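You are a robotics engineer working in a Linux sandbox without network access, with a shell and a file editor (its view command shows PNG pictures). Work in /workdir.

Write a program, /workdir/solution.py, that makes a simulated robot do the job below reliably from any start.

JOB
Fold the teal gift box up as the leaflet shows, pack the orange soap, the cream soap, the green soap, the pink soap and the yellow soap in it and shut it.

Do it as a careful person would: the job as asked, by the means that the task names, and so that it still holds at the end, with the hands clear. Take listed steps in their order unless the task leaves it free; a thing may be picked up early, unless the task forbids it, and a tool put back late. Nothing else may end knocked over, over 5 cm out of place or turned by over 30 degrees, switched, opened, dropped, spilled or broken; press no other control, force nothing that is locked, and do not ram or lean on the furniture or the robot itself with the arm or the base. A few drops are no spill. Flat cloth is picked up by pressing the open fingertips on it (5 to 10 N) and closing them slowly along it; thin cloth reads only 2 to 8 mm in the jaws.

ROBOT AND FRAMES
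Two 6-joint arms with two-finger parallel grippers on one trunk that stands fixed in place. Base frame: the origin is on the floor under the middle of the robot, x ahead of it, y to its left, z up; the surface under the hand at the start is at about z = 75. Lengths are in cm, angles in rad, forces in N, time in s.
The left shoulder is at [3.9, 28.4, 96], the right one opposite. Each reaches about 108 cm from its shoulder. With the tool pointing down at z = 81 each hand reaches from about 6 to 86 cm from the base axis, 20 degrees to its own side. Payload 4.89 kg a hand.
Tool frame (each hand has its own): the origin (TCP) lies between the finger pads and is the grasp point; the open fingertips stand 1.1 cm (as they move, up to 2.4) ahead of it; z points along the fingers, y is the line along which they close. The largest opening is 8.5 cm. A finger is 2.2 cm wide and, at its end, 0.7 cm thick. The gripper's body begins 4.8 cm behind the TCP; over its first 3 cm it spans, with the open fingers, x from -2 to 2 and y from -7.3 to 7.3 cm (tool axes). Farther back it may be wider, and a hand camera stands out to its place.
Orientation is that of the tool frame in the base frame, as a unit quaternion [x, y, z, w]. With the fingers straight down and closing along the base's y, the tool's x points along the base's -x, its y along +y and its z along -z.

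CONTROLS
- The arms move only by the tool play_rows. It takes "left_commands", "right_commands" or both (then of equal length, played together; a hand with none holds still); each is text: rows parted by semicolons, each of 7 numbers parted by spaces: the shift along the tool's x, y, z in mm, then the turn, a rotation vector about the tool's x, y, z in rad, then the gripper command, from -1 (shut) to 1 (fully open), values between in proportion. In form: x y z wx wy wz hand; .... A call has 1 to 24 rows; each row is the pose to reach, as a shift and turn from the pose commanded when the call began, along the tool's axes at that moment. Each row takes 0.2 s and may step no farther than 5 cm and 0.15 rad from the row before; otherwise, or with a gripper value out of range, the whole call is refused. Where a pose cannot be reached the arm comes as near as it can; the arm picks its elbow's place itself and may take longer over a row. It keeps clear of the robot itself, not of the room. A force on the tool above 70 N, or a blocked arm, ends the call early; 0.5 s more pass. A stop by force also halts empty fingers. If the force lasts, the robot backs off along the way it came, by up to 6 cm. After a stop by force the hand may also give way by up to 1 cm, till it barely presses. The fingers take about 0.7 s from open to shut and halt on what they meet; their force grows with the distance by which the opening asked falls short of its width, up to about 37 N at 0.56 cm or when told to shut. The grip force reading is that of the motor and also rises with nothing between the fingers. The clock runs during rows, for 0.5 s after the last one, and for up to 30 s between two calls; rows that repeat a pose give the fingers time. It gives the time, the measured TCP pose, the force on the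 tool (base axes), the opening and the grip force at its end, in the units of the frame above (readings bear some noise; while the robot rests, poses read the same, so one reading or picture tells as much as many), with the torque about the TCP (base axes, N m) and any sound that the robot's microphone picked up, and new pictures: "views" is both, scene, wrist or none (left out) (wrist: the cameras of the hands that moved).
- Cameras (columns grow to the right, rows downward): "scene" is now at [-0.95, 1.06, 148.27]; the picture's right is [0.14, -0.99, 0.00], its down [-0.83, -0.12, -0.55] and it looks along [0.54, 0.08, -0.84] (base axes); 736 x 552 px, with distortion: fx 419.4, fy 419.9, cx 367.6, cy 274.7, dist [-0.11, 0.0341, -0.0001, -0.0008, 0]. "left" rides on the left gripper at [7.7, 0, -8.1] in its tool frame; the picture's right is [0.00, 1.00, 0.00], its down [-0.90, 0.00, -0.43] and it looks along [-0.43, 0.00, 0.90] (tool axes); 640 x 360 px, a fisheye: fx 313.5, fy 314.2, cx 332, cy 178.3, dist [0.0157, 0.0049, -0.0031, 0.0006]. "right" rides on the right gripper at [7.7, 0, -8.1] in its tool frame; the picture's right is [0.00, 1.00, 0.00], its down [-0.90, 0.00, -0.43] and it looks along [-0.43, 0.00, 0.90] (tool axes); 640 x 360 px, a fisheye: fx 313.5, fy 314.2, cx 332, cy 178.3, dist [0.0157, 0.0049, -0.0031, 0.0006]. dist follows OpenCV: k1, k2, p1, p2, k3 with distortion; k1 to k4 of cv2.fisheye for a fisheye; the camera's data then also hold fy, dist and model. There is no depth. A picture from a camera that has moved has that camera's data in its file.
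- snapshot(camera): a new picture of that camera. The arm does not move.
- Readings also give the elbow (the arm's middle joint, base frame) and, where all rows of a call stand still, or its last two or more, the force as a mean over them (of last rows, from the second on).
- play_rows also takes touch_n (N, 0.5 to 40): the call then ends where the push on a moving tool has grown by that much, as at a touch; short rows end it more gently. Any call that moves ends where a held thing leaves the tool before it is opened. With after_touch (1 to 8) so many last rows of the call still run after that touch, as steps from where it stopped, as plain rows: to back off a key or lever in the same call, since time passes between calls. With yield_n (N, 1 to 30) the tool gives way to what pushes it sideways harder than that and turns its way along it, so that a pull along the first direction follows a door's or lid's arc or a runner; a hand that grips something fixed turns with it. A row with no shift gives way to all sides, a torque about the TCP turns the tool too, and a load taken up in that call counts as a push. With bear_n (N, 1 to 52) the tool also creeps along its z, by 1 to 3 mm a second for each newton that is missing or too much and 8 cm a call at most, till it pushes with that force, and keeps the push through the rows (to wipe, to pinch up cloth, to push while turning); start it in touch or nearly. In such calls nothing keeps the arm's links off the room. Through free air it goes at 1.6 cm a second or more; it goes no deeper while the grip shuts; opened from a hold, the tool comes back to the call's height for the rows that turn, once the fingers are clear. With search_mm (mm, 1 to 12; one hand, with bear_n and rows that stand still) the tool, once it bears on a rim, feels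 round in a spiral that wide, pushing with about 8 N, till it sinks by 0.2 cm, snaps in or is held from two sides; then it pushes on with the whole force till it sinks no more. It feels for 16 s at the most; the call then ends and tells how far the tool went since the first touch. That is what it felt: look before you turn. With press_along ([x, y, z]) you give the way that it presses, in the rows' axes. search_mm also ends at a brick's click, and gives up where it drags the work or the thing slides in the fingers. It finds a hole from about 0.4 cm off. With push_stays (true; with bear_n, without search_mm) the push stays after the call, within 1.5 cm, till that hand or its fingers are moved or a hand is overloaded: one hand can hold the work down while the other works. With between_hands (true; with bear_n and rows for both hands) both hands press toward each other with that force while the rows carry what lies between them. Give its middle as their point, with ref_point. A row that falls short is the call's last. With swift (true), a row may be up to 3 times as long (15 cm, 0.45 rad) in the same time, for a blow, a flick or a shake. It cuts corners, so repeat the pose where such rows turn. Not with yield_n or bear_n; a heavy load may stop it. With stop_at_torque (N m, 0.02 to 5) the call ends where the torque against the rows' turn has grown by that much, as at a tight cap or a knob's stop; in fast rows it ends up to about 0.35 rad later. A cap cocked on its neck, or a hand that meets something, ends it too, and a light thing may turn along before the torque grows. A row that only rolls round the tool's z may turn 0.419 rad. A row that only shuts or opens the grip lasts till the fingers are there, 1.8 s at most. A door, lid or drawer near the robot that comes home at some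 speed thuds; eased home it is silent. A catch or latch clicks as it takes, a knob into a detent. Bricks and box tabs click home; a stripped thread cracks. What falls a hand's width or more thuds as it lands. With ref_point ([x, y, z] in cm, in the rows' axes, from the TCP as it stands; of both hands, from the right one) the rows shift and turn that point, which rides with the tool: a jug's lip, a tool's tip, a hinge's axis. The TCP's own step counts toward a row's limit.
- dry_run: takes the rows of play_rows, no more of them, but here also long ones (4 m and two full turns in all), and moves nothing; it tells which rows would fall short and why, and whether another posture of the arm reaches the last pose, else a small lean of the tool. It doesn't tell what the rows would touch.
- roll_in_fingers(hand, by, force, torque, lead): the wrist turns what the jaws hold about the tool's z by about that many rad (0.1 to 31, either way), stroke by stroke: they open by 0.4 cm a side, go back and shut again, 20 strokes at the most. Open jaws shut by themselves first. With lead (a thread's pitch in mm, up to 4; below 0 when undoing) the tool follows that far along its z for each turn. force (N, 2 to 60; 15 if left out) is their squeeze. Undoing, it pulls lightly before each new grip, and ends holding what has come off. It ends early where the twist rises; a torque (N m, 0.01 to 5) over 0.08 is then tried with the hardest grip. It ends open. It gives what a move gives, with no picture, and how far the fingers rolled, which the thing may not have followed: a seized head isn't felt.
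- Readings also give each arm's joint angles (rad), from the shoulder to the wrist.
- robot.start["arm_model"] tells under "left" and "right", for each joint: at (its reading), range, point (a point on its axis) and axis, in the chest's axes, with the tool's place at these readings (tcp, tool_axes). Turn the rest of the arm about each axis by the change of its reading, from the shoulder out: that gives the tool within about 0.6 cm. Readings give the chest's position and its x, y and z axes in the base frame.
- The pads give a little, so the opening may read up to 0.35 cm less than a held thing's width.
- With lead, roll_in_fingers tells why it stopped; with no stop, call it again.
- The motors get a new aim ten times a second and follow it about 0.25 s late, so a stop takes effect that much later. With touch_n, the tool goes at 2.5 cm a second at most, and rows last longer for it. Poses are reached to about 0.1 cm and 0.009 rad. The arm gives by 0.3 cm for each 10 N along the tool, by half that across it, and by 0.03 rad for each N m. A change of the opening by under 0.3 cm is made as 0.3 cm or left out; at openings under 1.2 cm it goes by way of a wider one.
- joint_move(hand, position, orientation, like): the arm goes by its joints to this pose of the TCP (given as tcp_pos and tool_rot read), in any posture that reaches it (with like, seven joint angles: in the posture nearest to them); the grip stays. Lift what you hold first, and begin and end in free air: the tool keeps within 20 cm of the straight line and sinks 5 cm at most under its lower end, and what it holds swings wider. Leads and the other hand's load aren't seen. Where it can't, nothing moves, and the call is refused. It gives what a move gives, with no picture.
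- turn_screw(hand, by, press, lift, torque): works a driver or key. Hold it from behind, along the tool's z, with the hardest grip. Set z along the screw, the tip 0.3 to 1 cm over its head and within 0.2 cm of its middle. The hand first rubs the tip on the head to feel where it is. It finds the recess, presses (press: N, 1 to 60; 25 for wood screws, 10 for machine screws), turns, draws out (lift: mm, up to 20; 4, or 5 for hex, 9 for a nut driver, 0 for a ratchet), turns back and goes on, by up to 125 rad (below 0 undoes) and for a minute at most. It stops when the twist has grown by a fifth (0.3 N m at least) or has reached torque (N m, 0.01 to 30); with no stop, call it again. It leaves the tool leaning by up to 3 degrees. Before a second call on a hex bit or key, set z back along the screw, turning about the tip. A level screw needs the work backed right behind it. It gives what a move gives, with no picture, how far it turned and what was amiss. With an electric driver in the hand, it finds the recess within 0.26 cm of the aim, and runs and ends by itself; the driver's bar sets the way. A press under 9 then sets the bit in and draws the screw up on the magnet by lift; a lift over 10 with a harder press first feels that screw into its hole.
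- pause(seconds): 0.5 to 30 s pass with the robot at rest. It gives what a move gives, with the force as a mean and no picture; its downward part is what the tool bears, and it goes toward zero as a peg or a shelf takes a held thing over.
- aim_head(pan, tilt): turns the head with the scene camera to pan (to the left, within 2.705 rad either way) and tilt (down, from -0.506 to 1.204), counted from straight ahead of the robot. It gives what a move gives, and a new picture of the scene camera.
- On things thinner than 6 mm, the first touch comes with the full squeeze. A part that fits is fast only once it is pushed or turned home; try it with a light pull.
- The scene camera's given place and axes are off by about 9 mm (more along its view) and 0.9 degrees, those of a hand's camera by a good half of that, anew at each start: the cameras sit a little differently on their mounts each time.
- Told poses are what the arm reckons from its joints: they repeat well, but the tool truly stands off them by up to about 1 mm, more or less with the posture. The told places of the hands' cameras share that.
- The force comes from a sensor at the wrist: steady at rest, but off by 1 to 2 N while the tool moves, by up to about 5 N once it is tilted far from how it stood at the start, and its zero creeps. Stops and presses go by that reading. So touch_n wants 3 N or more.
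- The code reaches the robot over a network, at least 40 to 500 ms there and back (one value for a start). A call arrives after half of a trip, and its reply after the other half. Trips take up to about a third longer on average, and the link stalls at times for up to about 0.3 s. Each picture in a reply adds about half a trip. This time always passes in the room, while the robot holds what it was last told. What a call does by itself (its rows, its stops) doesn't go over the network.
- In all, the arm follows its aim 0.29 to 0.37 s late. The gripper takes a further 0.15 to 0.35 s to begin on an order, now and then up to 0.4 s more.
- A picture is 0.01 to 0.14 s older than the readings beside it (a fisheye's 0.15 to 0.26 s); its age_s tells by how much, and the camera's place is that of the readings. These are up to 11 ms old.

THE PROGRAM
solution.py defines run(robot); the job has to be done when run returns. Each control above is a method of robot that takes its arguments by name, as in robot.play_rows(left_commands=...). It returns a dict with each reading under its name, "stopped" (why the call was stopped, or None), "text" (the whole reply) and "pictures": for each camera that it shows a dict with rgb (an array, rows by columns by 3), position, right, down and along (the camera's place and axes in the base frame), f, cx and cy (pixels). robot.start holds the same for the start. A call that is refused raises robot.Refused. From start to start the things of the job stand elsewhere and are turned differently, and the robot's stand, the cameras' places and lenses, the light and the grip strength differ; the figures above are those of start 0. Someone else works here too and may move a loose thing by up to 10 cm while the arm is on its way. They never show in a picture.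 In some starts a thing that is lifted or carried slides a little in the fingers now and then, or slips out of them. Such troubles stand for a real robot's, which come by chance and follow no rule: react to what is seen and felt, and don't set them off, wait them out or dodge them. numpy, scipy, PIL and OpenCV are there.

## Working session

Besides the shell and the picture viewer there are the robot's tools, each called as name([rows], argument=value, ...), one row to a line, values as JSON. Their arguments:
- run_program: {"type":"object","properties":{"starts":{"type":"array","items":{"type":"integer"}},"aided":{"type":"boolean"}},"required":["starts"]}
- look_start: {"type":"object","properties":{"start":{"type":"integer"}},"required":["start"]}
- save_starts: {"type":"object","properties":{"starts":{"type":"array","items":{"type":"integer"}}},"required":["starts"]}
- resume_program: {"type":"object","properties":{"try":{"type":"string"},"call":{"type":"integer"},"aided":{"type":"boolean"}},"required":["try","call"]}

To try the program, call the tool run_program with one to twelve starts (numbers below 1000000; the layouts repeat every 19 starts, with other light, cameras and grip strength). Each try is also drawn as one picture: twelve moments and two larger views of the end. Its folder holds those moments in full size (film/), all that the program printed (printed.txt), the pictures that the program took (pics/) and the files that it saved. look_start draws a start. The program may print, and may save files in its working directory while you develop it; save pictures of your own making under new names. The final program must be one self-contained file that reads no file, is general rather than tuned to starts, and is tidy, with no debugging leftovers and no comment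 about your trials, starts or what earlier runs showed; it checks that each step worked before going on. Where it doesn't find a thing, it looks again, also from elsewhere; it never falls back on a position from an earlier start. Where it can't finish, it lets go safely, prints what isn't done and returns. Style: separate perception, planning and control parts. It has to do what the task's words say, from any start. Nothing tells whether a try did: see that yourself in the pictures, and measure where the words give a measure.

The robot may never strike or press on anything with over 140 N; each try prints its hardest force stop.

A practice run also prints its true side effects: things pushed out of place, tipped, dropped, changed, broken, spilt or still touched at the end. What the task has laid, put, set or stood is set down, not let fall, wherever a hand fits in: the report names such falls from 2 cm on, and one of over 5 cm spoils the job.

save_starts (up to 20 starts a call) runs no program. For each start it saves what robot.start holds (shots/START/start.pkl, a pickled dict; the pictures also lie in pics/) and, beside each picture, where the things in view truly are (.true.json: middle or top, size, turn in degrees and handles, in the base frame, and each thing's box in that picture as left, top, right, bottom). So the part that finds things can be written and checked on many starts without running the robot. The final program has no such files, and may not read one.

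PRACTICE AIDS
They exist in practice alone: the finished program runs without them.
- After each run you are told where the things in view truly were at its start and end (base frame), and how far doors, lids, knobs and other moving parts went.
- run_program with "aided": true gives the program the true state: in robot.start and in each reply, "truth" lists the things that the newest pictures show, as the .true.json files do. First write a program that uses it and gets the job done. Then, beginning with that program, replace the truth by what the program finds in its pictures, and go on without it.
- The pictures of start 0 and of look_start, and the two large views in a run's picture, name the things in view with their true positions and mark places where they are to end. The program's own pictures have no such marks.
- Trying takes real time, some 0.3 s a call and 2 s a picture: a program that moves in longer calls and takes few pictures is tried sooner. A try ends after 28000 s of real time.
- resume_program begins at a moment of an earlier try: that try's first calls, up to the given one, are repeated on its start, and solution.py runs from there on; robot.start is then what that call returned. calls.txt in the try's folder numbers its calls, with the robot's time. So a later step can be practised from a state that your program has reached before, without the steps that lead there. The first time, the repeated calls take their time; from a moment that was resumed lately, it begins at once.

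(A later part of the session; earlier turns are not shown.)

```bash
cd /workdir/dev; ls; cat faults.json; wc -l ../src/*.py; python3 an.py 059_start53 059_start50 2>&1 | head -150
```

```text
__pycache__
an.py
build.py
cam.py
colors.py
ctl.py
ed.py
exp.py
exp2.py
faults.json
fl.py
lg.py
lk.py
maps.py
mock.py
mont.py
pv.py
reg.py
replay.py
rs.sh
seq1.py
seq2.py
seq3.py
seq4.py
seq5.py
seq6.py
seq7.py
shim.py
sol.py
sp.py
st.py
t1.py
t10.py
t11.py
t12.py
t13.py
t14.py
t15.py
t16.py
t17.py
t18.py
t2.py
t3.py
t4.py
t5.py
t6.py
t7.py
t8.py
t9.py
vis.py
{"1":{"cream":[-6,3,20]},"17":{"yellow":[7.5,0.5,0]},"8":{"green":[10.2,-2,0]},"6":{"noflap":1},"13":{"unguided":1},"16":{"pink":[1.5,-0.6,25]},"2":{"orange":[12.0,1,25]}}
   162 ../src/a_model.py
   278 ../src/b_perception.py
   216 ../src/c_things.py
   500 ../src/d_planning.py
   147 ../src/e_control.py
   753 ../src/f_job.py
  2056 total
== 059_start53
  [139] roll_front : look sup 0.38 err 0.08 -0.05 -0.1
  [323] pack cream :   soap cream NONE true [49.2, -5.2, 76.8] 154.0 tilt 0
  [328] search cream :   soap cream n1 h4.2 fit 0.29 err 26.57 -22.85 0.65 -78 true [49.2, -5.2, 76.8] 154.0 tilt 0
  [331] search cream :   soap cream NONE true [49.2, -5.2, 76.8] 154.0 tilt 0
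  [338] search cream :   soap cream n1 h2.2 fit 0.24 err 38.10 85.80 -0.26 77 true [49.2, -5.2, 76.8] 154.0 tilt 0
  [340] search cream :   soap cream NONE true [49.2, -5.2, 76.8] 154.0 tilt 0
  [349] search cream :   soap cream n1 h4.2 fit 0.26 err 26.57 -22.94 0.61 -84 true [49.2, -5.2, 76.8] 154.0 tilt 0
  [352] search cream :   soap cream NONE true [49.2, -5.2, 76.8] 154.0 tilt 0
  [357] search cream :   soap cream n1 h2.2 fit 0.29 err 28.19 -25.32 -0.33 -42 true [49.2, -5.2, 76.8] 154.0 tilt 0
  [359] search cream :   soap cream n1 h2.2 fit 0.24 err 38.54 86.39 -0.26 74 true [49.2, -5.2, 76.8] 154.0 tilt 0
  [361] search cream :   soap cream NONE true [49.2, -5.2, 76.8] 154.0 tilt 0
  [370] search cream :   soap cream n1 h4.2 fit 0.28 err 26.29 -22.74 0.60 -72 true [49.2, -5.2, 76.8] 154.0 tilt 0
  [373] search cream :   soap cream NONE true [49.2, -5.2, 76.8] 154.0 tilt 0
  [378] search cream :   soap cream n1 h2.2 fit 0.28 err 28.09 -24.84 -0.30 -43 true [49.2, -5.2, 76.8] 154.0 tilt 0
  [380] search cream :   soap cream n1 h2.2 fit 0.24 err 38.21 85.91 -0.25 74 true [49.2, -5.2, 76.8] 154.0 tilt 0
  [382] search cream :   soap cream NONE true [49.2, -5.2, 76.8] 154.0 tilt 0
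  [391] search cream :   soap cream n1 h2.2 fit 0.22 err 28.49 -25.23 -0.31 -52 true [49.2, -5.2, 76.8] 154.0 tilt 0
  [393] search cream :   soap cream n2 h2.2 fit 0.22 err 29.19 -3.75 -0.34 61 true [49.2, -5.2, 76.8] 154.0 tilt 0
  [394] search cream :   STOP stopped in row 14 (right hand): the force on the tool passed its limit at 75 N (
  [405] search cream : !! Trying again: stopped in row 14 (right hand): the force on the tool passed its limit at 75 N (the readings are from after
  [412] pack cream :   STOP stopped in row 13 (right hand): the force on the tool passed its limit at 83 N (
  [423] pack cream : !! Trying again: stopped in row 13 (right hand): the force on the tool passed its limit at 83 N (the readings are from after
  [430] pack cream :   STOP stopped in row 13 (right hand): the force on the tool passed its limit at 77 N (
  [441] pack cream : !! Stopped, as stopped in row 13 (right hand): the force on the tool passed its limit at 77 N (the readings are from after t
== 059_start50
  [408] shut : !! Trying again: the lid is not shut
  [446] shut : !! Stopped, as the lid is not shut. Not done: shut the lid
```

```bash
cd /workdir/dev; cat ../src/c_things.py; ls ../runs/059_start53 ../runs/059_start53/pics | head -80
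```

```text
# ---- the soaps ----------------------------------------------------------------------------------------

Soap = namedtuple('Soap', 'place size misfit')

# A soap's length, width and height as it lies on each of its faces.
STANCES = (SOAP, SOAP[[0, 2, 1]], SOAP[[1, 2, 0]])

# Ranges of log(red / green) and log(blue / green), in the order of packing.
SOAP_COLOURS = {
    'orange': ((0.4, 1.4), (-3.0, -0.45)),
    'cream': ((-0.02, 0.15), (-0.32, -0.09)),
    'green': ((-1.4, -0.22), (-3.0, -0.42)),
    'pink': ((0.28, 1.2), (-0.1, 0.45)),
    'yellow': ((0.03, 0.38), (-3.5, -0.95)),
}


def cuboid_edges():
    """Points on the edges of a unit cube that stands on the origin, with the two faces that meet there."""
    points, faces = [], []
    for a, b, c in ((U, V, Z), (V, Z, U), (Z, U, V)):
        for i in (-1, 1):
            for j in (-1, 1):
                for k in np.linspace(-0.36, 0.36, 7):
                    points.append((i * a + j * b + Z) / 2 + k * c)
                    faces.append((i * a, j * b))
    return np.array(points), np.array(faces)


CUBE_POINTS, CUBE_FACES = cuboid_edges()


class Blob:
    """A patch of one colour in a view, to which the outline of a block can be fitted."""

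    def __init__(self, view, mask, middle):
        self.view, self.middle = view, middle
        self.depth = cv2.GaussianBlur(signed_distance(mask), (0, 0), 1.0)
        fingers = (view.light < 0.25 * np.median(view.light[mask]) + 16) & (view.red > -0.36)
        self.clear = 1 - morph(morph(fingers, cv2.MORPH_OPEN, 7), cv2.MORPH_DILATE, 9).astype(np.float32)
        self.scale = view.data['f'] / np.linalg.norm(middle - view.origin)

    def outline(self, state, size, shaded):
        """The points round the faces that show, but for those across the `shaded` axes, which lose their colour."""
        sight = Place(*state[:4]).local(self.view.origin) - CUBE_POINTS * size
        shown = (np.einsum('nij,nj->ni', CUBE_FACES, sight) > 0) & (CUBE_FACES @ shaded == 0)
        return CUBE_POINTS[shown.sum(axis=1) == 1] * size

    def misfit(self, state, points):
        pixels = self.view.project(Place(*state[:4]).points(points))
        return (sample(self.depth, pixels) - state[4]) / self.scale, pixels

    def fit(self, start, size, shaded, z, slack):
        """The block of the given size, resting at about height z; its misfit is infinite if too little of it shows."""
        state = np.array([start.x, start.y, start.yaw, z, 0.0])
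        spread = np.array([2.0, 2.0, 30.0, slack, 1.0])
        for tolerance in (1.0, 1.0, 0.6, 0.6, 0.4, 0.3, 0.2, 0.2, 0.2):
            points = self.outline(state, size, shaded)
            miss, pixels = self.misfit(state, points)
            seen = sample(self.clear, pixels) * self.view.shows(pixels)
            slopes = np.column_stack([(self.misfit(state + d, points)[0] - miss) / 0.02 for d in np.diag(spread * 0.02)])
            weight = 30 * seen / (1 + (miss / tolerance) ** 2) ** 2
            pull = np.array([0, 0, 0, state[3] - z, state[4]]) / spread
            state = state - spread * np.linalg.solve(slopes.T @ (slopes * weight[:, None]) + np.eye(5),
                                                     slopes.T @ (miss * weight) + pull)
        if seen.mean() < 0.45 or np.median(sample(self.view.contrast, pixels[seen > 0.3])) < 0.08:
            return Soap(start, size, np.inf)
        return Soap(Place(*state[:4]), size, np.average(np.minimum(abs(miss), 0.6), weights=seen))

    def soap(self, size, z, slack):
        """The best fit for a soap in the stance `size`; a soap that doesn't lie flat has to fit clearly better."""
        best = min((self.fit(Place(*self.middle[:2], yaw, z), size, 0 * Z, z, slack) for yaw in (0, 45, 90, 135)),
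                   key=lambda fit: fit.misfit)
        standing, from_above = size[2] > SOAP[2], unit(self.view.origin - self.middle)[2] > 0.93
        if from_above or not standing:
            shaded = [self.fit(best.place, size, axes, z, slack) for axes in (U, V, U + V)]
            best = min(best, *[fit._replace(misfit=fit.misfit + 0.01) for fit in shaded], key=lambda fit: fit.misfit)
        return best._replace(misfit=best.misfit + 0.05 * standing)


def find_soap(view, colour, z, sizes=(SOAP,), slack=0.4):
    """All blocks of that colour in the view, the best fitting first."""
    (red_low, red_high), (blue_low, blue_high) = SOAP_COLOURS[colour]
    mask = (view.red > red_low) & (view.red < red_high) & (view.blue > blue_low) & (view.blue < blue_high)
    if colour == 'cream':
        mask &= view.light > 0.62 * np.median(view.light[view.wood]) if view.wood.any() else view.light > 70
    grain = 5 if view.camera == 'scene' else 7
    mask = morph(mask, cv2.MORPH_OPEN, grain if colour == 'cream' else 3)
    labels, _ = ndimage.label(morph(mask, cv2.MORPH_CLOSE, grain))
    cells = Grid.points(z + SOAP[2] / 2)
    covers = ndimage.map_coordinates(labels, np.moveaxis(view.project(cells)[..., ::-1], -1, 0), order=0)
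    shares = np.bincount(covers.ravel()) * Grid.CELL ** 2 / (SOAP[0] * SOAP[1])
    blobs = [Blob(view, convex(labels == label), cells[covers == label].mean(axis=0))
             for label in np.flatnonzero((shares > 0.35) & (shares < 2.4))]
    fits = [min((blob.soap(size, z, slack) for size in sizes), key=lambda fit: fit.misfit) for blob in blobs]
    return sorted((fit for fit in fits if fit.misfit < 0.3), key=lambda fit: fit.misfit)


def find_soaps(view, z):
    """The five soaps as one group: of each colour the block that is nearest to the others."""
    found = {colour: find_soap(view, colour, z, slack=0.05) for colour in SOAP_COLOURS}
    firsts = [fits[0].place.origin for fits in found.values() if fits]
    if not firsts:
        return {}
    middle = np.median(firsts, axis=0)
    nearest = {colour: min(fits, key=lambda fit: np.linalg.norm(fit.place.origin - middle))
               for colour, fits in found.items() if fits}
    return {colour: fit for colour, fit in nearest.items() if np.linalg.norm(fit.place.origin - middle) < 30}


# ---- the table ----------------------------------------------------------------------------------------

class Table:
    """Where the table's top is, and how far each point is from the low and the tall things on it."""
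    LOW, TALL = 3.0, 27.0

    def __init__(self, view, blank, soaps, arms):
        """`arms` are the balls that cover the robot's own arms, which hide a part of the table."""
        cells = Grid.points(blank.z)
        pixels = view.project(cells)
        local = blank.local(cells).reshape(-1, 3)
        under = np.any([inside(panel.outline, local, -1.0) for panel in PANELS.values()], axis=0)
        under = under.reshape(cells.shape[:2])
        wood = morph(sample(view.wood.astype(np.float32), pixels) > 0.4, cv2.MORPH_OPEN, 5)
        labels, _ = ndimage.label(morph(wood | under, cv2.MORPH_CLOSE, 5))
        bare = labels == np.bincount(labels[under]).argmax()
        light = sample(view.light, pixels)
        lit = light > 0.68 * np.median(light[bare & wood & ~under])
        labels, _ = ndimage.label(morph(bare & wood & lit, cv2.MORPH_OPEN, 7))
        top = convex(np.isin(labels, np.flatnonzero(np.bincount(labels.ravel()) * Grid.CELL ** 2 > 150)[1:]))
        rays = unit(cells - view.origin)
        hidden = ~view.shows(pixels)
        for centre, radius in arms:
            hidden |= np.linalg.norm(np.cross(rays, centre - view.origin), axis=-1) < radius + 2.5
        before = np.cumsum(top, axis=0) == 0
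        before[np.flatnonzero(top.any(axis=1))[0] + round(4 / Grid.CELL):, ~top.any(axis=0)] = False
        taken = ~(bare | before | hidden | morph(~top, cv2.MORPH_DILATE, 5) & morph(before, cv2.MORPH_DILATE, 9))
        (x, y), (length, width), yaw = cv2.minAreaRect(np.float32([soap.place.origin[:2] for soap in soaps]))
        board = np.all(abs(Place(x, y, yaw, 0).local(cells)[..., :2]) < (length / 2 + 7.5, width / 2 + 7.5), axis=-1)
        self.z = blank.z
        self.low = signed_distance(morph(taken & board, cv2.MORPH_DILATE, 3)) * Grid.CELL
        self.tall = signed_distance(morph(taken & ~board, cv2.MORPH_OPEN, 9)) * Grid.CELL
        self.edge = signed_distance(~top) * Grid.CELL - 0.5

    def clearance(self, points):
        x, y, height = points[..., 0], points[..., 1], points[..., 2] - self.z
        gaps = []
        for image, top in ((self.low, self.LOW), (self.tall, self.TALL)):
            aside, above = Grid.read(image, x, y), height - top
            gaps.append(np.where(above > 0, np.hypot(np.maximum(aside, 0), above), np.maximum(aside, above)))
        return np.minimum(*gaps)

    def support(self, points):
        return Grid.read(self.edge, points[..., 0], points[..., 1])


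class Eyes:
    """Takes pictures and keeps track of the box."""

    def __init__(self, robot):
        self.robot = robot
        self.mounts = {camera: np.zeros(6) for camera in ('scene', 'left', 'right')}
        self.place, self.angles, self.locked, self.views = None, dict(FLAT), {}, []

    def lock(self, angles):
        self.angles, self.locked = {**self.angles, **angles}, angles

    def view(self, camera):
        """A new picture.  Pictures are older than their readings, so the arms get time to settle first."""
        time.sleep(0.45)
        return View(camera, self.robot.snapshot(camera=camera)['pictures'][camera], self.mounts[camera])

    def find_blank(self):
        for pan, tilt in ((0.2, 1.0), (0.6, 1.0), (-0.3, 1.0), (0.2, 0.7), (1.0, 0.9), (-0.8, 0.9)):
            self.robot.aim_head(pan=pan, tilt=tilt)
            view = self.view('scene')
            place = search_box(view, TABLE_HEIGHT, FLAT)
            if place:
                self.place = fit_box([view], place, FLAT, (2, 1, 0.5)).place
                return
        raise Failure('the flat box is not in sight')

    def calibrate(self, views):
        """Learn how the cameras sit on their mounts from views of the flat blank; False if they disagree."""
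        cameras = sorted({view.camera for view in views})
        start = fit_box([view for view in views if view.camera != 'scene'], self.place, FLAT, (3, 2)).place
        seen = fit_box(views, start, FLAT, (2.5, 2, 1.5, 1, 0.6, 0.4, 0.25, 0.25), calibrate=cameras)
        self.place = seen.place
        return all(fit_box([view], seen.place, FLAT, (0.25,)).place.apart(seen.place) < 0.5 for view in views)

    def look(self, cameras, *scans, reach=1.0):
        """Update the box's place and angles.  Each scan names creases and the range to try for them."""
        views = self.views = [self.view(camera) for camera in cameras]
        seen = self.follow(views, self.place, scans, reach)
        if seen.support < 0.3:
            scene = self.view('scene')
            place = search_box(scene, self.place.z, seen.angles)
            if place:
                seen = max(seen, self.follow(views + [scene], place, scans, 2.5), key=lambda s: s.support)
        if seen.support < 0.2:
            raise Failure('lost sight of the box')
        self.place, self.angles = seen.place, seen.angles
        return seen

    def follow(self, views, place, scans, reach):
        angles = self.angles
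        if scans or reach > 1:
            settled = PANELS.keys() - {panel for scan in scans for panel in hanging_from(scan[0])} or PANELS
            place = fit_box(views, place, angles, (reach, 0.7 * reach, 0.5), (), 0.5, self.locked, settled).place
        if len(wide := [scan for scan in scans if scan[-1] - scan[-2] > 72]) > 1:
            angles = scan_together(views, place, angles, wide)
        for *names, low, high in scans:
            angles = scan_angle(views, place, angles, names, low, high)
        return fit_box(views, place, angles, (0.4, 0.25) if scans or reach > 1 else (1.0, 0.5, 0.25), locked=self.locked)
../runs/059_start53:
calls.txt
film
film.png
log.pkl
pics
printed.txt
solution.py
trace.txt

../runs/059_start53/pics:
000_left.json
000_left.png
000_right.json
000_right.png
000_scene.json
000_scene.png
007_scene.json
007_scene.png
008_scene.json
008_scene.png
014_left.json
014_left.png
016_left.json
016_left.png
019_left.json
019_left.png
022_left.json
022_left.png
026_right.json
026_right.png
029_right.json
029_right.png
032_right.json
032_right.png
034_right.json
034_right.png
039_scene.json
039_scene.png
049_right.json
049_right.png
065_right.json
065_right.png
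074_left.json
074_left.png
088_left.json
088_left.png
092_right.json
092_right.png
099_right.json
099_right.png
106_left.json
106_left.png
115_left.json
115_left.png
123_left.json
123_left.png
127_right.json
127_right.png
133_right.json
133_right.png
141_right.json
141_right.png
149_right.json
149_right.png
158_right.json
158_right.png
161_left.json
161_left.png
168_left.json
168_left.png
175_right.json
175_right.png
204_right.json
204_right.png
207_left.json
207_left.png
214_left.json
214_left.png
220_left.json
```

```bash
cd /workdir/dev; sed -n 1,400p ../src/f_job.py
```

```text
# ======================================================================================================
# The job
# ======================================================================================================

class Bench:
    """Skills for working on the box with two hands; poses are in the box frame."""
    STIFFNESS = 22.0

    def __init__(self, robot):
        self.hands, self.eyes = Hands(robot), Eyes(robot)
        self.table, self.soaps, self.homes = None, {}, []
        self.held = {}
        self.scans = ()

    def go(self, side, poses, step=4.0, touch=None):
        self.hands.go(side, [self.eyes.place.pose(pose) for pose in poses], step, touch)

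    def travel(self, side, pose, height=14.0):
        self.held.pop(side, None)
        self.hands.travel(side, self.eyes.place.pose(pose), self.eyes.place.z + height)

    def pose(self, side):
        p, R, gap = self.hands.aim[side]
        return Pose(self.eyes.place.local(p), self.eyes.place.R.T @ R, gap)

    def force(self, side):
        return self.hands.force(side) @ self.eyes.place.R

    def angle(self, name):
        return self.eyes.angles[name]

    def assume(self, **angles):
        self.eyes.angles = {**self.eyes.angles, **{name.replace('_', ' '): a for name, a in angles.items()}}

    def unsettle(self, *scans):
        """Name the creases that are about to be worked, each with the range of angles that it may end in."""
        self.scans = scans

    def look(self, *sides, reach=1.0):
        """Update the box's place and the angles of the unsettled creases by the cameras of these hands."""
        self.eyes.look([HANDS[side] for side in sides], *self.scans, reach=reach)
        self.scans = ()

    # ---- getting to know the place ----

    def park(self, side):
        """Draw back from under whatever may hang over the table, rise, and wait out of the head camera's way."""
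        aim, pose = self.hands.aim[side], tip_pose((48, -side * 48, TABLE_HEIGHT + 36), -U, gap=4.5)
        if aim.p[0] > pose.p[0] + 4:
            self.hands.travel(side, shifted(aim, U * (pose.p[0] - aim.p[0])), TABLE_HEIGHT + 22)
        self.hands.travel(side, pose, pose.p[2])

    def feel_table(self):
        """The table's height, from a touch on the middle of the blank."""
        self.travel(-1, tip_pose((0, 4, 3), self.eyes.place.R.T @ -U), 30)
        if not self.hands.touches(-1, [self.eyes.place.pose(tip_pose((0, 4, -3), self.eyes.place.R.T @ -U))], 5):
            raise Failure('no table felt under the box')
        place = self.eyes.place
        self.eyes.place = Place(place.x, place.y, place.yaw, self.hands.aim[-1].p[2] - fingertip_lead(0) - CARD)

    def blank_views(self, side):
        middle, views = self.eyes.place.points((0, 4, 0)), []
        stations = ((-V * side, 7, 29), (-U, 8, 29), (-U, 8, 15), (V * side, 0, 15))
        for x, back, height in stations[::side]:
            pose = tip_pose(middle + x * back + Z * height, x, gap=8.0)
            self.hands.travel(side, pose, self.eyes.place.z + (30 if side > 0 and not views else 0))
            views.append(self.eyes.view(HANDS[side]))
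        self.park(side)
        return views

    def survey(self):
        for side in HANDS:
            self.park(side)
        self.eyes.find_blank()
        self.feel_table()
        views = self.blank_views(-1) + self.blank_views(1) + [self.eyes.view('scene')]
        if not self.eyes.calibrate(views):
            raise Failure('the cameras do not agree on the box')
        self.soaps = find_soaps(views[-1], self.eyes.place.z + BOARD_HEIGHT)
        if not self.soaps:
            raise Failure('no soap in sight')
        self.homes = [soap.place.origin for soap in self.soaps.values()]
        self.table = Table(views[-1], self.eyes.place, self.soaps.values(), self.hands.balls())

    # ---- moving the box ----

    @property
    def layout(self):
        return Layout(self.table, self.hands.arms, self.eyes.angles)

    def drag(self, goal):
        """Press on the flat blank and draw it along."""
        away = self.eyes.place.R.T @ -U
        self.travel(-1, holding(0, 5, away, 0, 14), 24)
        self.go(-1, [holding(0, 5, away, 0, 1.2)] * 2)
        self.press(-1, holding(0, 5, away, 0, CARD - 1.1), None)
        shift = goal.origin - self.eyes.place.origin
        self.hands.go(-1, [shifted(self.hands.aim[-1], shift * 1.05 + unit(shift) * 0.5)] * 2, 0.6)
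        self.eyes.place = goal
        self.hands.go(-1, [shifted(self.hands.aim[-1], Z * 2.5)], 0.6)
        self.travel(-1, tip_pose((0, 0, 18), away, gap=6.0))
        self.look(-1, reach=3.0)

    def make_room(self, *stages):
        """Slide the box, if need be, to where the hands have room for the first of the stages."""
        for _ in range(3):
            goal = self.layout.best_place(stages, self.eyes.place)
            if self.eyes.place.apart(goal) < 0.3:
                return
            walls = [s for s in HANDS if self.angle(HANDS[s] + ' side') > 60]
            self.slide(self.layout.carrier(walls, self.eyes.place, goal), goal)

    def slide(self, side, goal):
        """Grip a side wall and move the box by it."""
        self.clear_hand(-side, self.eyes.place, goal)
        self.travel(side, on_side_wall(side, 11, 4.0))
        self.look(side)
        way = self.layout.way(self.eyes.place, goal, side)
        grip = on_side_wall(side, 2.0, 0.0)
        self.go(side, [grip._replace(gap=4.0)], 1.5)
        self.go(side, [grip])
        if self.hands.measured(side).gap < 0.08:
            raise Failure('missed the side wall')
        with self.hands.carrying():
            self.hands.go(side, [place.pose(grip) for place in way[1:] + way[-1:]], 1.5)
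        self.eyes.place = goal
        self.go(side, [grip._replace(gap=2.5)])
        self.travel(side, on_side_wall(side, 13, 2.5))
        self.look(side, reach=2.0)

    def clear_hand(self, side, *places):
        """Let go and wait on the hand's own side, clear of the box at each of these places."""
        self.held.pop(side, None)
        y, z = -side * (max(-side * place.y for place in places) + 29), self.eyes.place.z
        self.hands.travel(side, tip_pose((40, np.clip(y, -32, 54), z + 28), -U, gap=4.5), z + 24)

    # ---- working the card ----

    def hold(self, side, hold):
        """Press the card on the table with shut fingers, and take up the arm's sideways give."""
        if self.held.get(side) is hold:
            return
        self.travel(side, hold.pose(12))
        self.go(side, [hold.pose(1.2)] * 2)
        self.press(side, hold.pose(CARD - 1.4), hold.push)
        self.held[side] = hold

    def press(self, side, pose, push):
        self.hands.tare(side)
        self.go(side, [pose], 0.4)
        for _ in range(2):
            error = self.force(side) - Z * 33
            error[:2] = 0 if push is None else error[:2] - push[:2]
            error[2] *= abs(error[2]) > 5
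            if np.linalg.norm(error) < 2.5:
                break
            pose = shifted(pose, np.clip(error / self.STIFFNESS, -0.6, 0.6))
            self.go(side, [pose] * 2)
        if self.force(side)[2] < 15:
            raise Failure('the holding hand does not press')

    def lift_edge(self, side, crease, force=15, end=46):
        """Push the pad against the cut edge of a flat panel and swing it up, so that it stays ajar."""
        self.travel(side, crease.at_edge(0, 0.9, 9), 9)
        self.go(side, [crease.at_edge(0, 0.9, 1)] + [crease.at_edge(0, 0.9, 0.4)] * 2)
        self.hands.tare(side)
        self.go(side, [crease.at_edge(0, 0.9, -0.15)] * 2, 0.3)
        level = -0.15 + np.clip((self.force(side)[2] - 3) / 25, -0.12, 0.4)
        depth = force / self.STIFFNESS
        self.go(side, [crease.at_edge(0, away, level) for away in (0.9, 0, -depth, -depth)], 0.3)
        for _ in range(3):
            push = self.force(side) @ crease.out
            if abs(push - force - 1) < 3 or depth > 1.8:
                break
            depth += np.clip((force - push) / 20, -0.3, 0.5)
            self.go(side, [crease.at_edge(0, -depth, level)] * 2)
        step = math.degrees(0.3 / crease.length)
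        self.go(side, [crease.at_edge(a, -depth, level) for a in (*np.arange(step, end, step), *np.linspace(end, end / 2, 4))]
                + [crease.at_edge(end / 2, 1.2, level)])

    def fold(self, side, scans, crease, rest, over, dwell, least):
        """Fold a panel beyond where it is to stay, as the card springs back, till it stays at `least`."""
        name = scans[0][0]
        for _ in range(3):
            if self.angle(name) >= least:
                return
            self.unsettle(*scans)
            if self.angle(name) < 14:
                self.lift_edge(side, crease)
            else:
                self.travel(side, shifted(crease.wedge()[0], Z * 7), 9)
            self.go(side, crease.wedge(), 0.7)
            self.go(side, crease.arc(20, over), 1.0)
            self.hands.wait(dwell)
            self.go(side, crease.arc(over, min(70, least - 5)))
            self.travel(side, rest)
            self.look(side)
            if self.angle(name) > 25:
                over = min(165, over + 1.2 * (least + 4 - self.angle(name)))
        if self.angle(name) < least - 8:
            raise Failure(f'the {name} does not stay folded')

    def stand_on_wall(self, side):
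        self.go(side, [on_front_wall(side, -7.9, 5.8)] * 2, 1.5)
        self.hands.tare(side)
        self.go(side, [on_front_wall(side, -7.9, 4.85)] * 2, 0.4)
        if self.force(side)[2] < 2:
            self.go(side, [on_front_wall(side, -7.9, 4.6)] * 2)
        if self.force(side)[2] < 2:
            raise Failure('the front wall is not felt')

    # ---- after a mishap ----

    def withdraw(self):
        """Let go of the card and lift the hands off it, the holding hand last; one arm may have to wait for the other."""
        order = sorted(HANDS, key=lambda s: s in self.held)
        for rank, side in enumerate(order * 2):
            if rank < 2:
                with suppress(Failure):
                    aim = self.hands.aim[side]
                    aim = aim._replace(gap=aim.gap if side in self.held else max(aim.gap, 2.0))
                    self.hands.go(side, [aim] * 3 + [shifted(aim, -4 * aim.R[:, 2])], 1.0)
            with suppress(Failure):
                self.hands.rise(side, TABLE_HEIGHT + 28)
                if self.hands.aim[side].p[2] > TABLE_HEIGHT + 12:
                    self.park(side)
        self.held = {}

    def persist(self, step, *args):
        """Do a step; where it fails, step back, look at the box afresh and try again."""
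        for tries_left in (2, 1, 0):
            try:
                if tries_left < 2 and self.table:
                    for side in HANDS:
                        self.travel(side, resting(side, -2, 24), 28)
                    self.look(-1, 1, reach=3.0)
                return step(*args)
            except Failure as failure:
                self.withdraw()
                if not tries_left:
                    raise
                print('Trying again:', failure)


class Folder(Bench):
    """The leaflet's steps."""

    def hold_floor(self, side):
        """One hand holds the floor down; the other waits beside the box and looks."""
        self.travel(-side, resting(-side))
        self.hold(side, FLOOR_HOLDS[side])
        self.look(-side)

    def fold_sides(self):
        while flat := [s for s in HANDS if self.angle(HANDS[s] + ' side') < 70]:
            side = flat[0]
            if len(flat) == 1:
                self.make_room(side_stage(side), ear_stage(side), ear_stage(-side), FRONT_STAGE)
            else:
                side = self.shift_blank()
            self.fold_side(side)

    def shift_blank(self):
        """Bring the flat blank to where one of its sides can be folded; gives that side."""
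        for _ in range(4):
            side, goal = self.layout.first_fold(self.eyes.place)
            if self.eyes.place.apart(goal) < 0.3:
                break
            self.drag(goal)
        return side

    def fold_side(self, side):
        name = HANDS[side]
        self.hold_floor(-side)
        self.fold(side, [(name + ' side', 0, 115), (name + ' front ear', name + ' back ear', -44, -1)],
                  SIDES[side], resting(side), 154, 14, 80)

    def fold_ears(self):
        for side in sorted(HANDS, key=lambda s: s in self.held):
            ears = [(end, HANDS[side] + name, *rest) for end, name, *rest in (
                (-1, ' front ear', 155, 3, 71), (1, ' back ear', 157, 14, 86))]
            if any(self.angle(name) < least for _, name, _, _, least in ears):
                self.make_room(ear_stage(side), ear_stage(-side), FRONT_STAGE)
                self.hold_floor(-side)
                for ear in ears:
                    self.fold_ear(side, *ear)

    def fold_ear(self, side, end, name, over, dwell, least):
        for _ in range(3):
            if self.angle(name) >= least:
                return
            start = self.angle(name) - 32
            self.unsettle((name, -44, 125))
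            self.travel(side, shifted(at_ear(side, end, start), Z * 7), 10)
            self.go(side, [at_ear(side, end, start)], 2.0)
            self.go(side, [at_ear(side, end, a) for a in np.arange(over, start, -11)[::-1]])
            self.hands.wait(dwell)
            self.go(side, [at_ear(side, end, a) for a in np.linspace(over, over - 80, 6)])
            self.travel(side, tip_pose((side * 9, end * 7, 12), side * U, gap=4.5), 10)
            self.look(side)
            over, dwell = min(165, over + 3), min(20, dwell * 3)
        if self.angle(name) < least - 8:
            raise Failure(f'the {name} does not stay folded')

    def roll_front(self):
        """Raise the front wall, roll the inner wall over the ears and lock it in the floor."""
        self.make_room(FRONT_STAGE)
        rest = tip_pose((5, -11, 14), U, gap=4.5)
        self.travel(1, rest)
        self.hold(-1, FRONT_HOLD)
        self.look(1)
        if self.angle('wall top') + self.angle('inner wall') > 62:
            path = catching_front(self.angle('front wall'))
            self.travel(1, path[0])
        else:
            path = rolling_front()
            self.raise_front()
        self.expect_loose_front()
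        self.hands.heard = ''
        self.go(1, path)
        self.go(1, drawing_down())
        self.go(1, pinching_front())
        self.lock_front()
        self.travel(1, rest)
        self.travel(-1, resting(-1, -2))
        self.assume(front_wall=90.0, wall_top=83.0, inner_wall=97.0)
        self.unsettle(('front wall', 30, 100))
        self.look(1)
        if self.angle('front wall') < 72 or 'click' not in self.hands.heard:
            self.expect_loose_front()
            raise Failure('the front wall is not locked')
        self.eyes.lock(LOCKED_FRONT)

    def expect_loose_front(self):
        """A front wall that is let go before it is locked springs half open, with its inner wall bent."""
        self.assume(front_wall=50.0, wall_top=40.0, inner_wall=40.0)
        self.unsettle(('front wall', 0, 100), ('wall top', 'inner wall', 20, 70))

    def raise_front(self):
        self.unsettle(('front wall', 0, 100))
        if self.angle('front wall') < 20:
            self.lift_edge(1, INNER_WALL, 14, 60)
            self.go(1, FRONT.wedge(0.5), 0.7)
            self.go(1, FRONT.arc(10, 85, 8.3), 1.2)
            self.go(1, FRONT.arc(85, 20, 8.3) + [FRONT.at_face(20, 13)] * 2)
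        else:
            self.travel(1, knuckle(-20, 12, 25))
        self.go(1, [knuckle(-20, 4, 25)] * 4 + [knuckle(-17, 2, 25)], 1.0)
        self.go(1, raising_front(), 1.2)

    def lock_front(self):
        """The left hand presses on the wall's top while the right one eases its pinch, till the tabs click home."""
        self.held = {}
        self.go(-1, [shifted(self.pose(-1), Z * 3)], 1.0)
        self.go(-1, [shifted(on_wall_top(9), V * 10), on_wall_top(9), on_wall_top(6.2), on_wall_top(6.2)], 2.5)
        self.go(-1, [on_wall_top(4.2)] * 2, 0.3)
        for height in (4.2, 4.0, 3.8):
            self.go(1, [astride_front(-7.8, 1.1, 1.5)] * 5)
            if self.hands.heard.count('click') > 1:
                break
            self.go(-1, [on_wall_top(height - 0.2)])
            self.go(1, [astride_front(-7.8, 1.1, 0)] * 6)
        self.go(1, [astride_front(-7.8, 1.2, 3)] * 6 + [astride_front(-7.8, 9, 3)])
        self.go(-1, [on_wall_top(8)], 1.0)

    def lid_worker(self):
        """The hand that has the better reach behind the lid."""
        layout = self.layout
        return max(HANDS, key=lambda s: min(layout.margin(layout.square(), back_stage(s)).max(), 2.5) + 0.1 * s)

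    def raise_back(self):
        """Fold the back wall up, and lay the lid down again for the work on its wings and flap."""
        side = self.lid_worker()
        self.make_room(back_stage(side), wing_stage(-1), wing_stage(1))
        rest = tip_pose((side * 9, 20, 24), side * U, gap=4.5)
        self.travel(side, rest)
        self.hold(-side, BACK_HOLDS[-side])
        self.look(side)
        if self.angle('back wall') < 20:
            self.unsettle(('back wall', 0, 70), ('lid', 0, 30), ('flap', 0, 40))
            self.open_flap(side)
            self.go(side, FLAPS[side].wedge(depth=1.3), 0.7)
            self.go(side, [BACKS[side].at_face(a, 22.8) for a in np.arange(2, 96, 4)], 1.5)
            self.go(side, BACKS[side].arc(94, 30, 22.8) + [BACKS[side].at_face(30, 28)], 2.5)
            self.travel(side, rest, 24)
            self.look(side)
        if self.angle('back wall') < 20:
            raise Failure('the back wall does not stay up')
        self.unsettle(('back wall', 0, 50), ('lid', -10, 20), ('flap', 0, 40))
        on_lid = LID_HOLDS[side]
        self.go(side, [shifted(on_lid.pose(height), -6 * V) for height in (18, 10)])
        self.go(side, [on_lid.pose(1.2)] * 2, 1.5)
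        self.press(side, on_lid.pose(CARD - 1.3), on_lid.push)
        self.hands.wait(5)
        self.go(side, [shifted(on_lid.pose(7), -2 * V)], 1.0)
        self.travel(side, resting(side, 14))
        self.travel(-side, resting(-side, 8))
        self.look(side)
```

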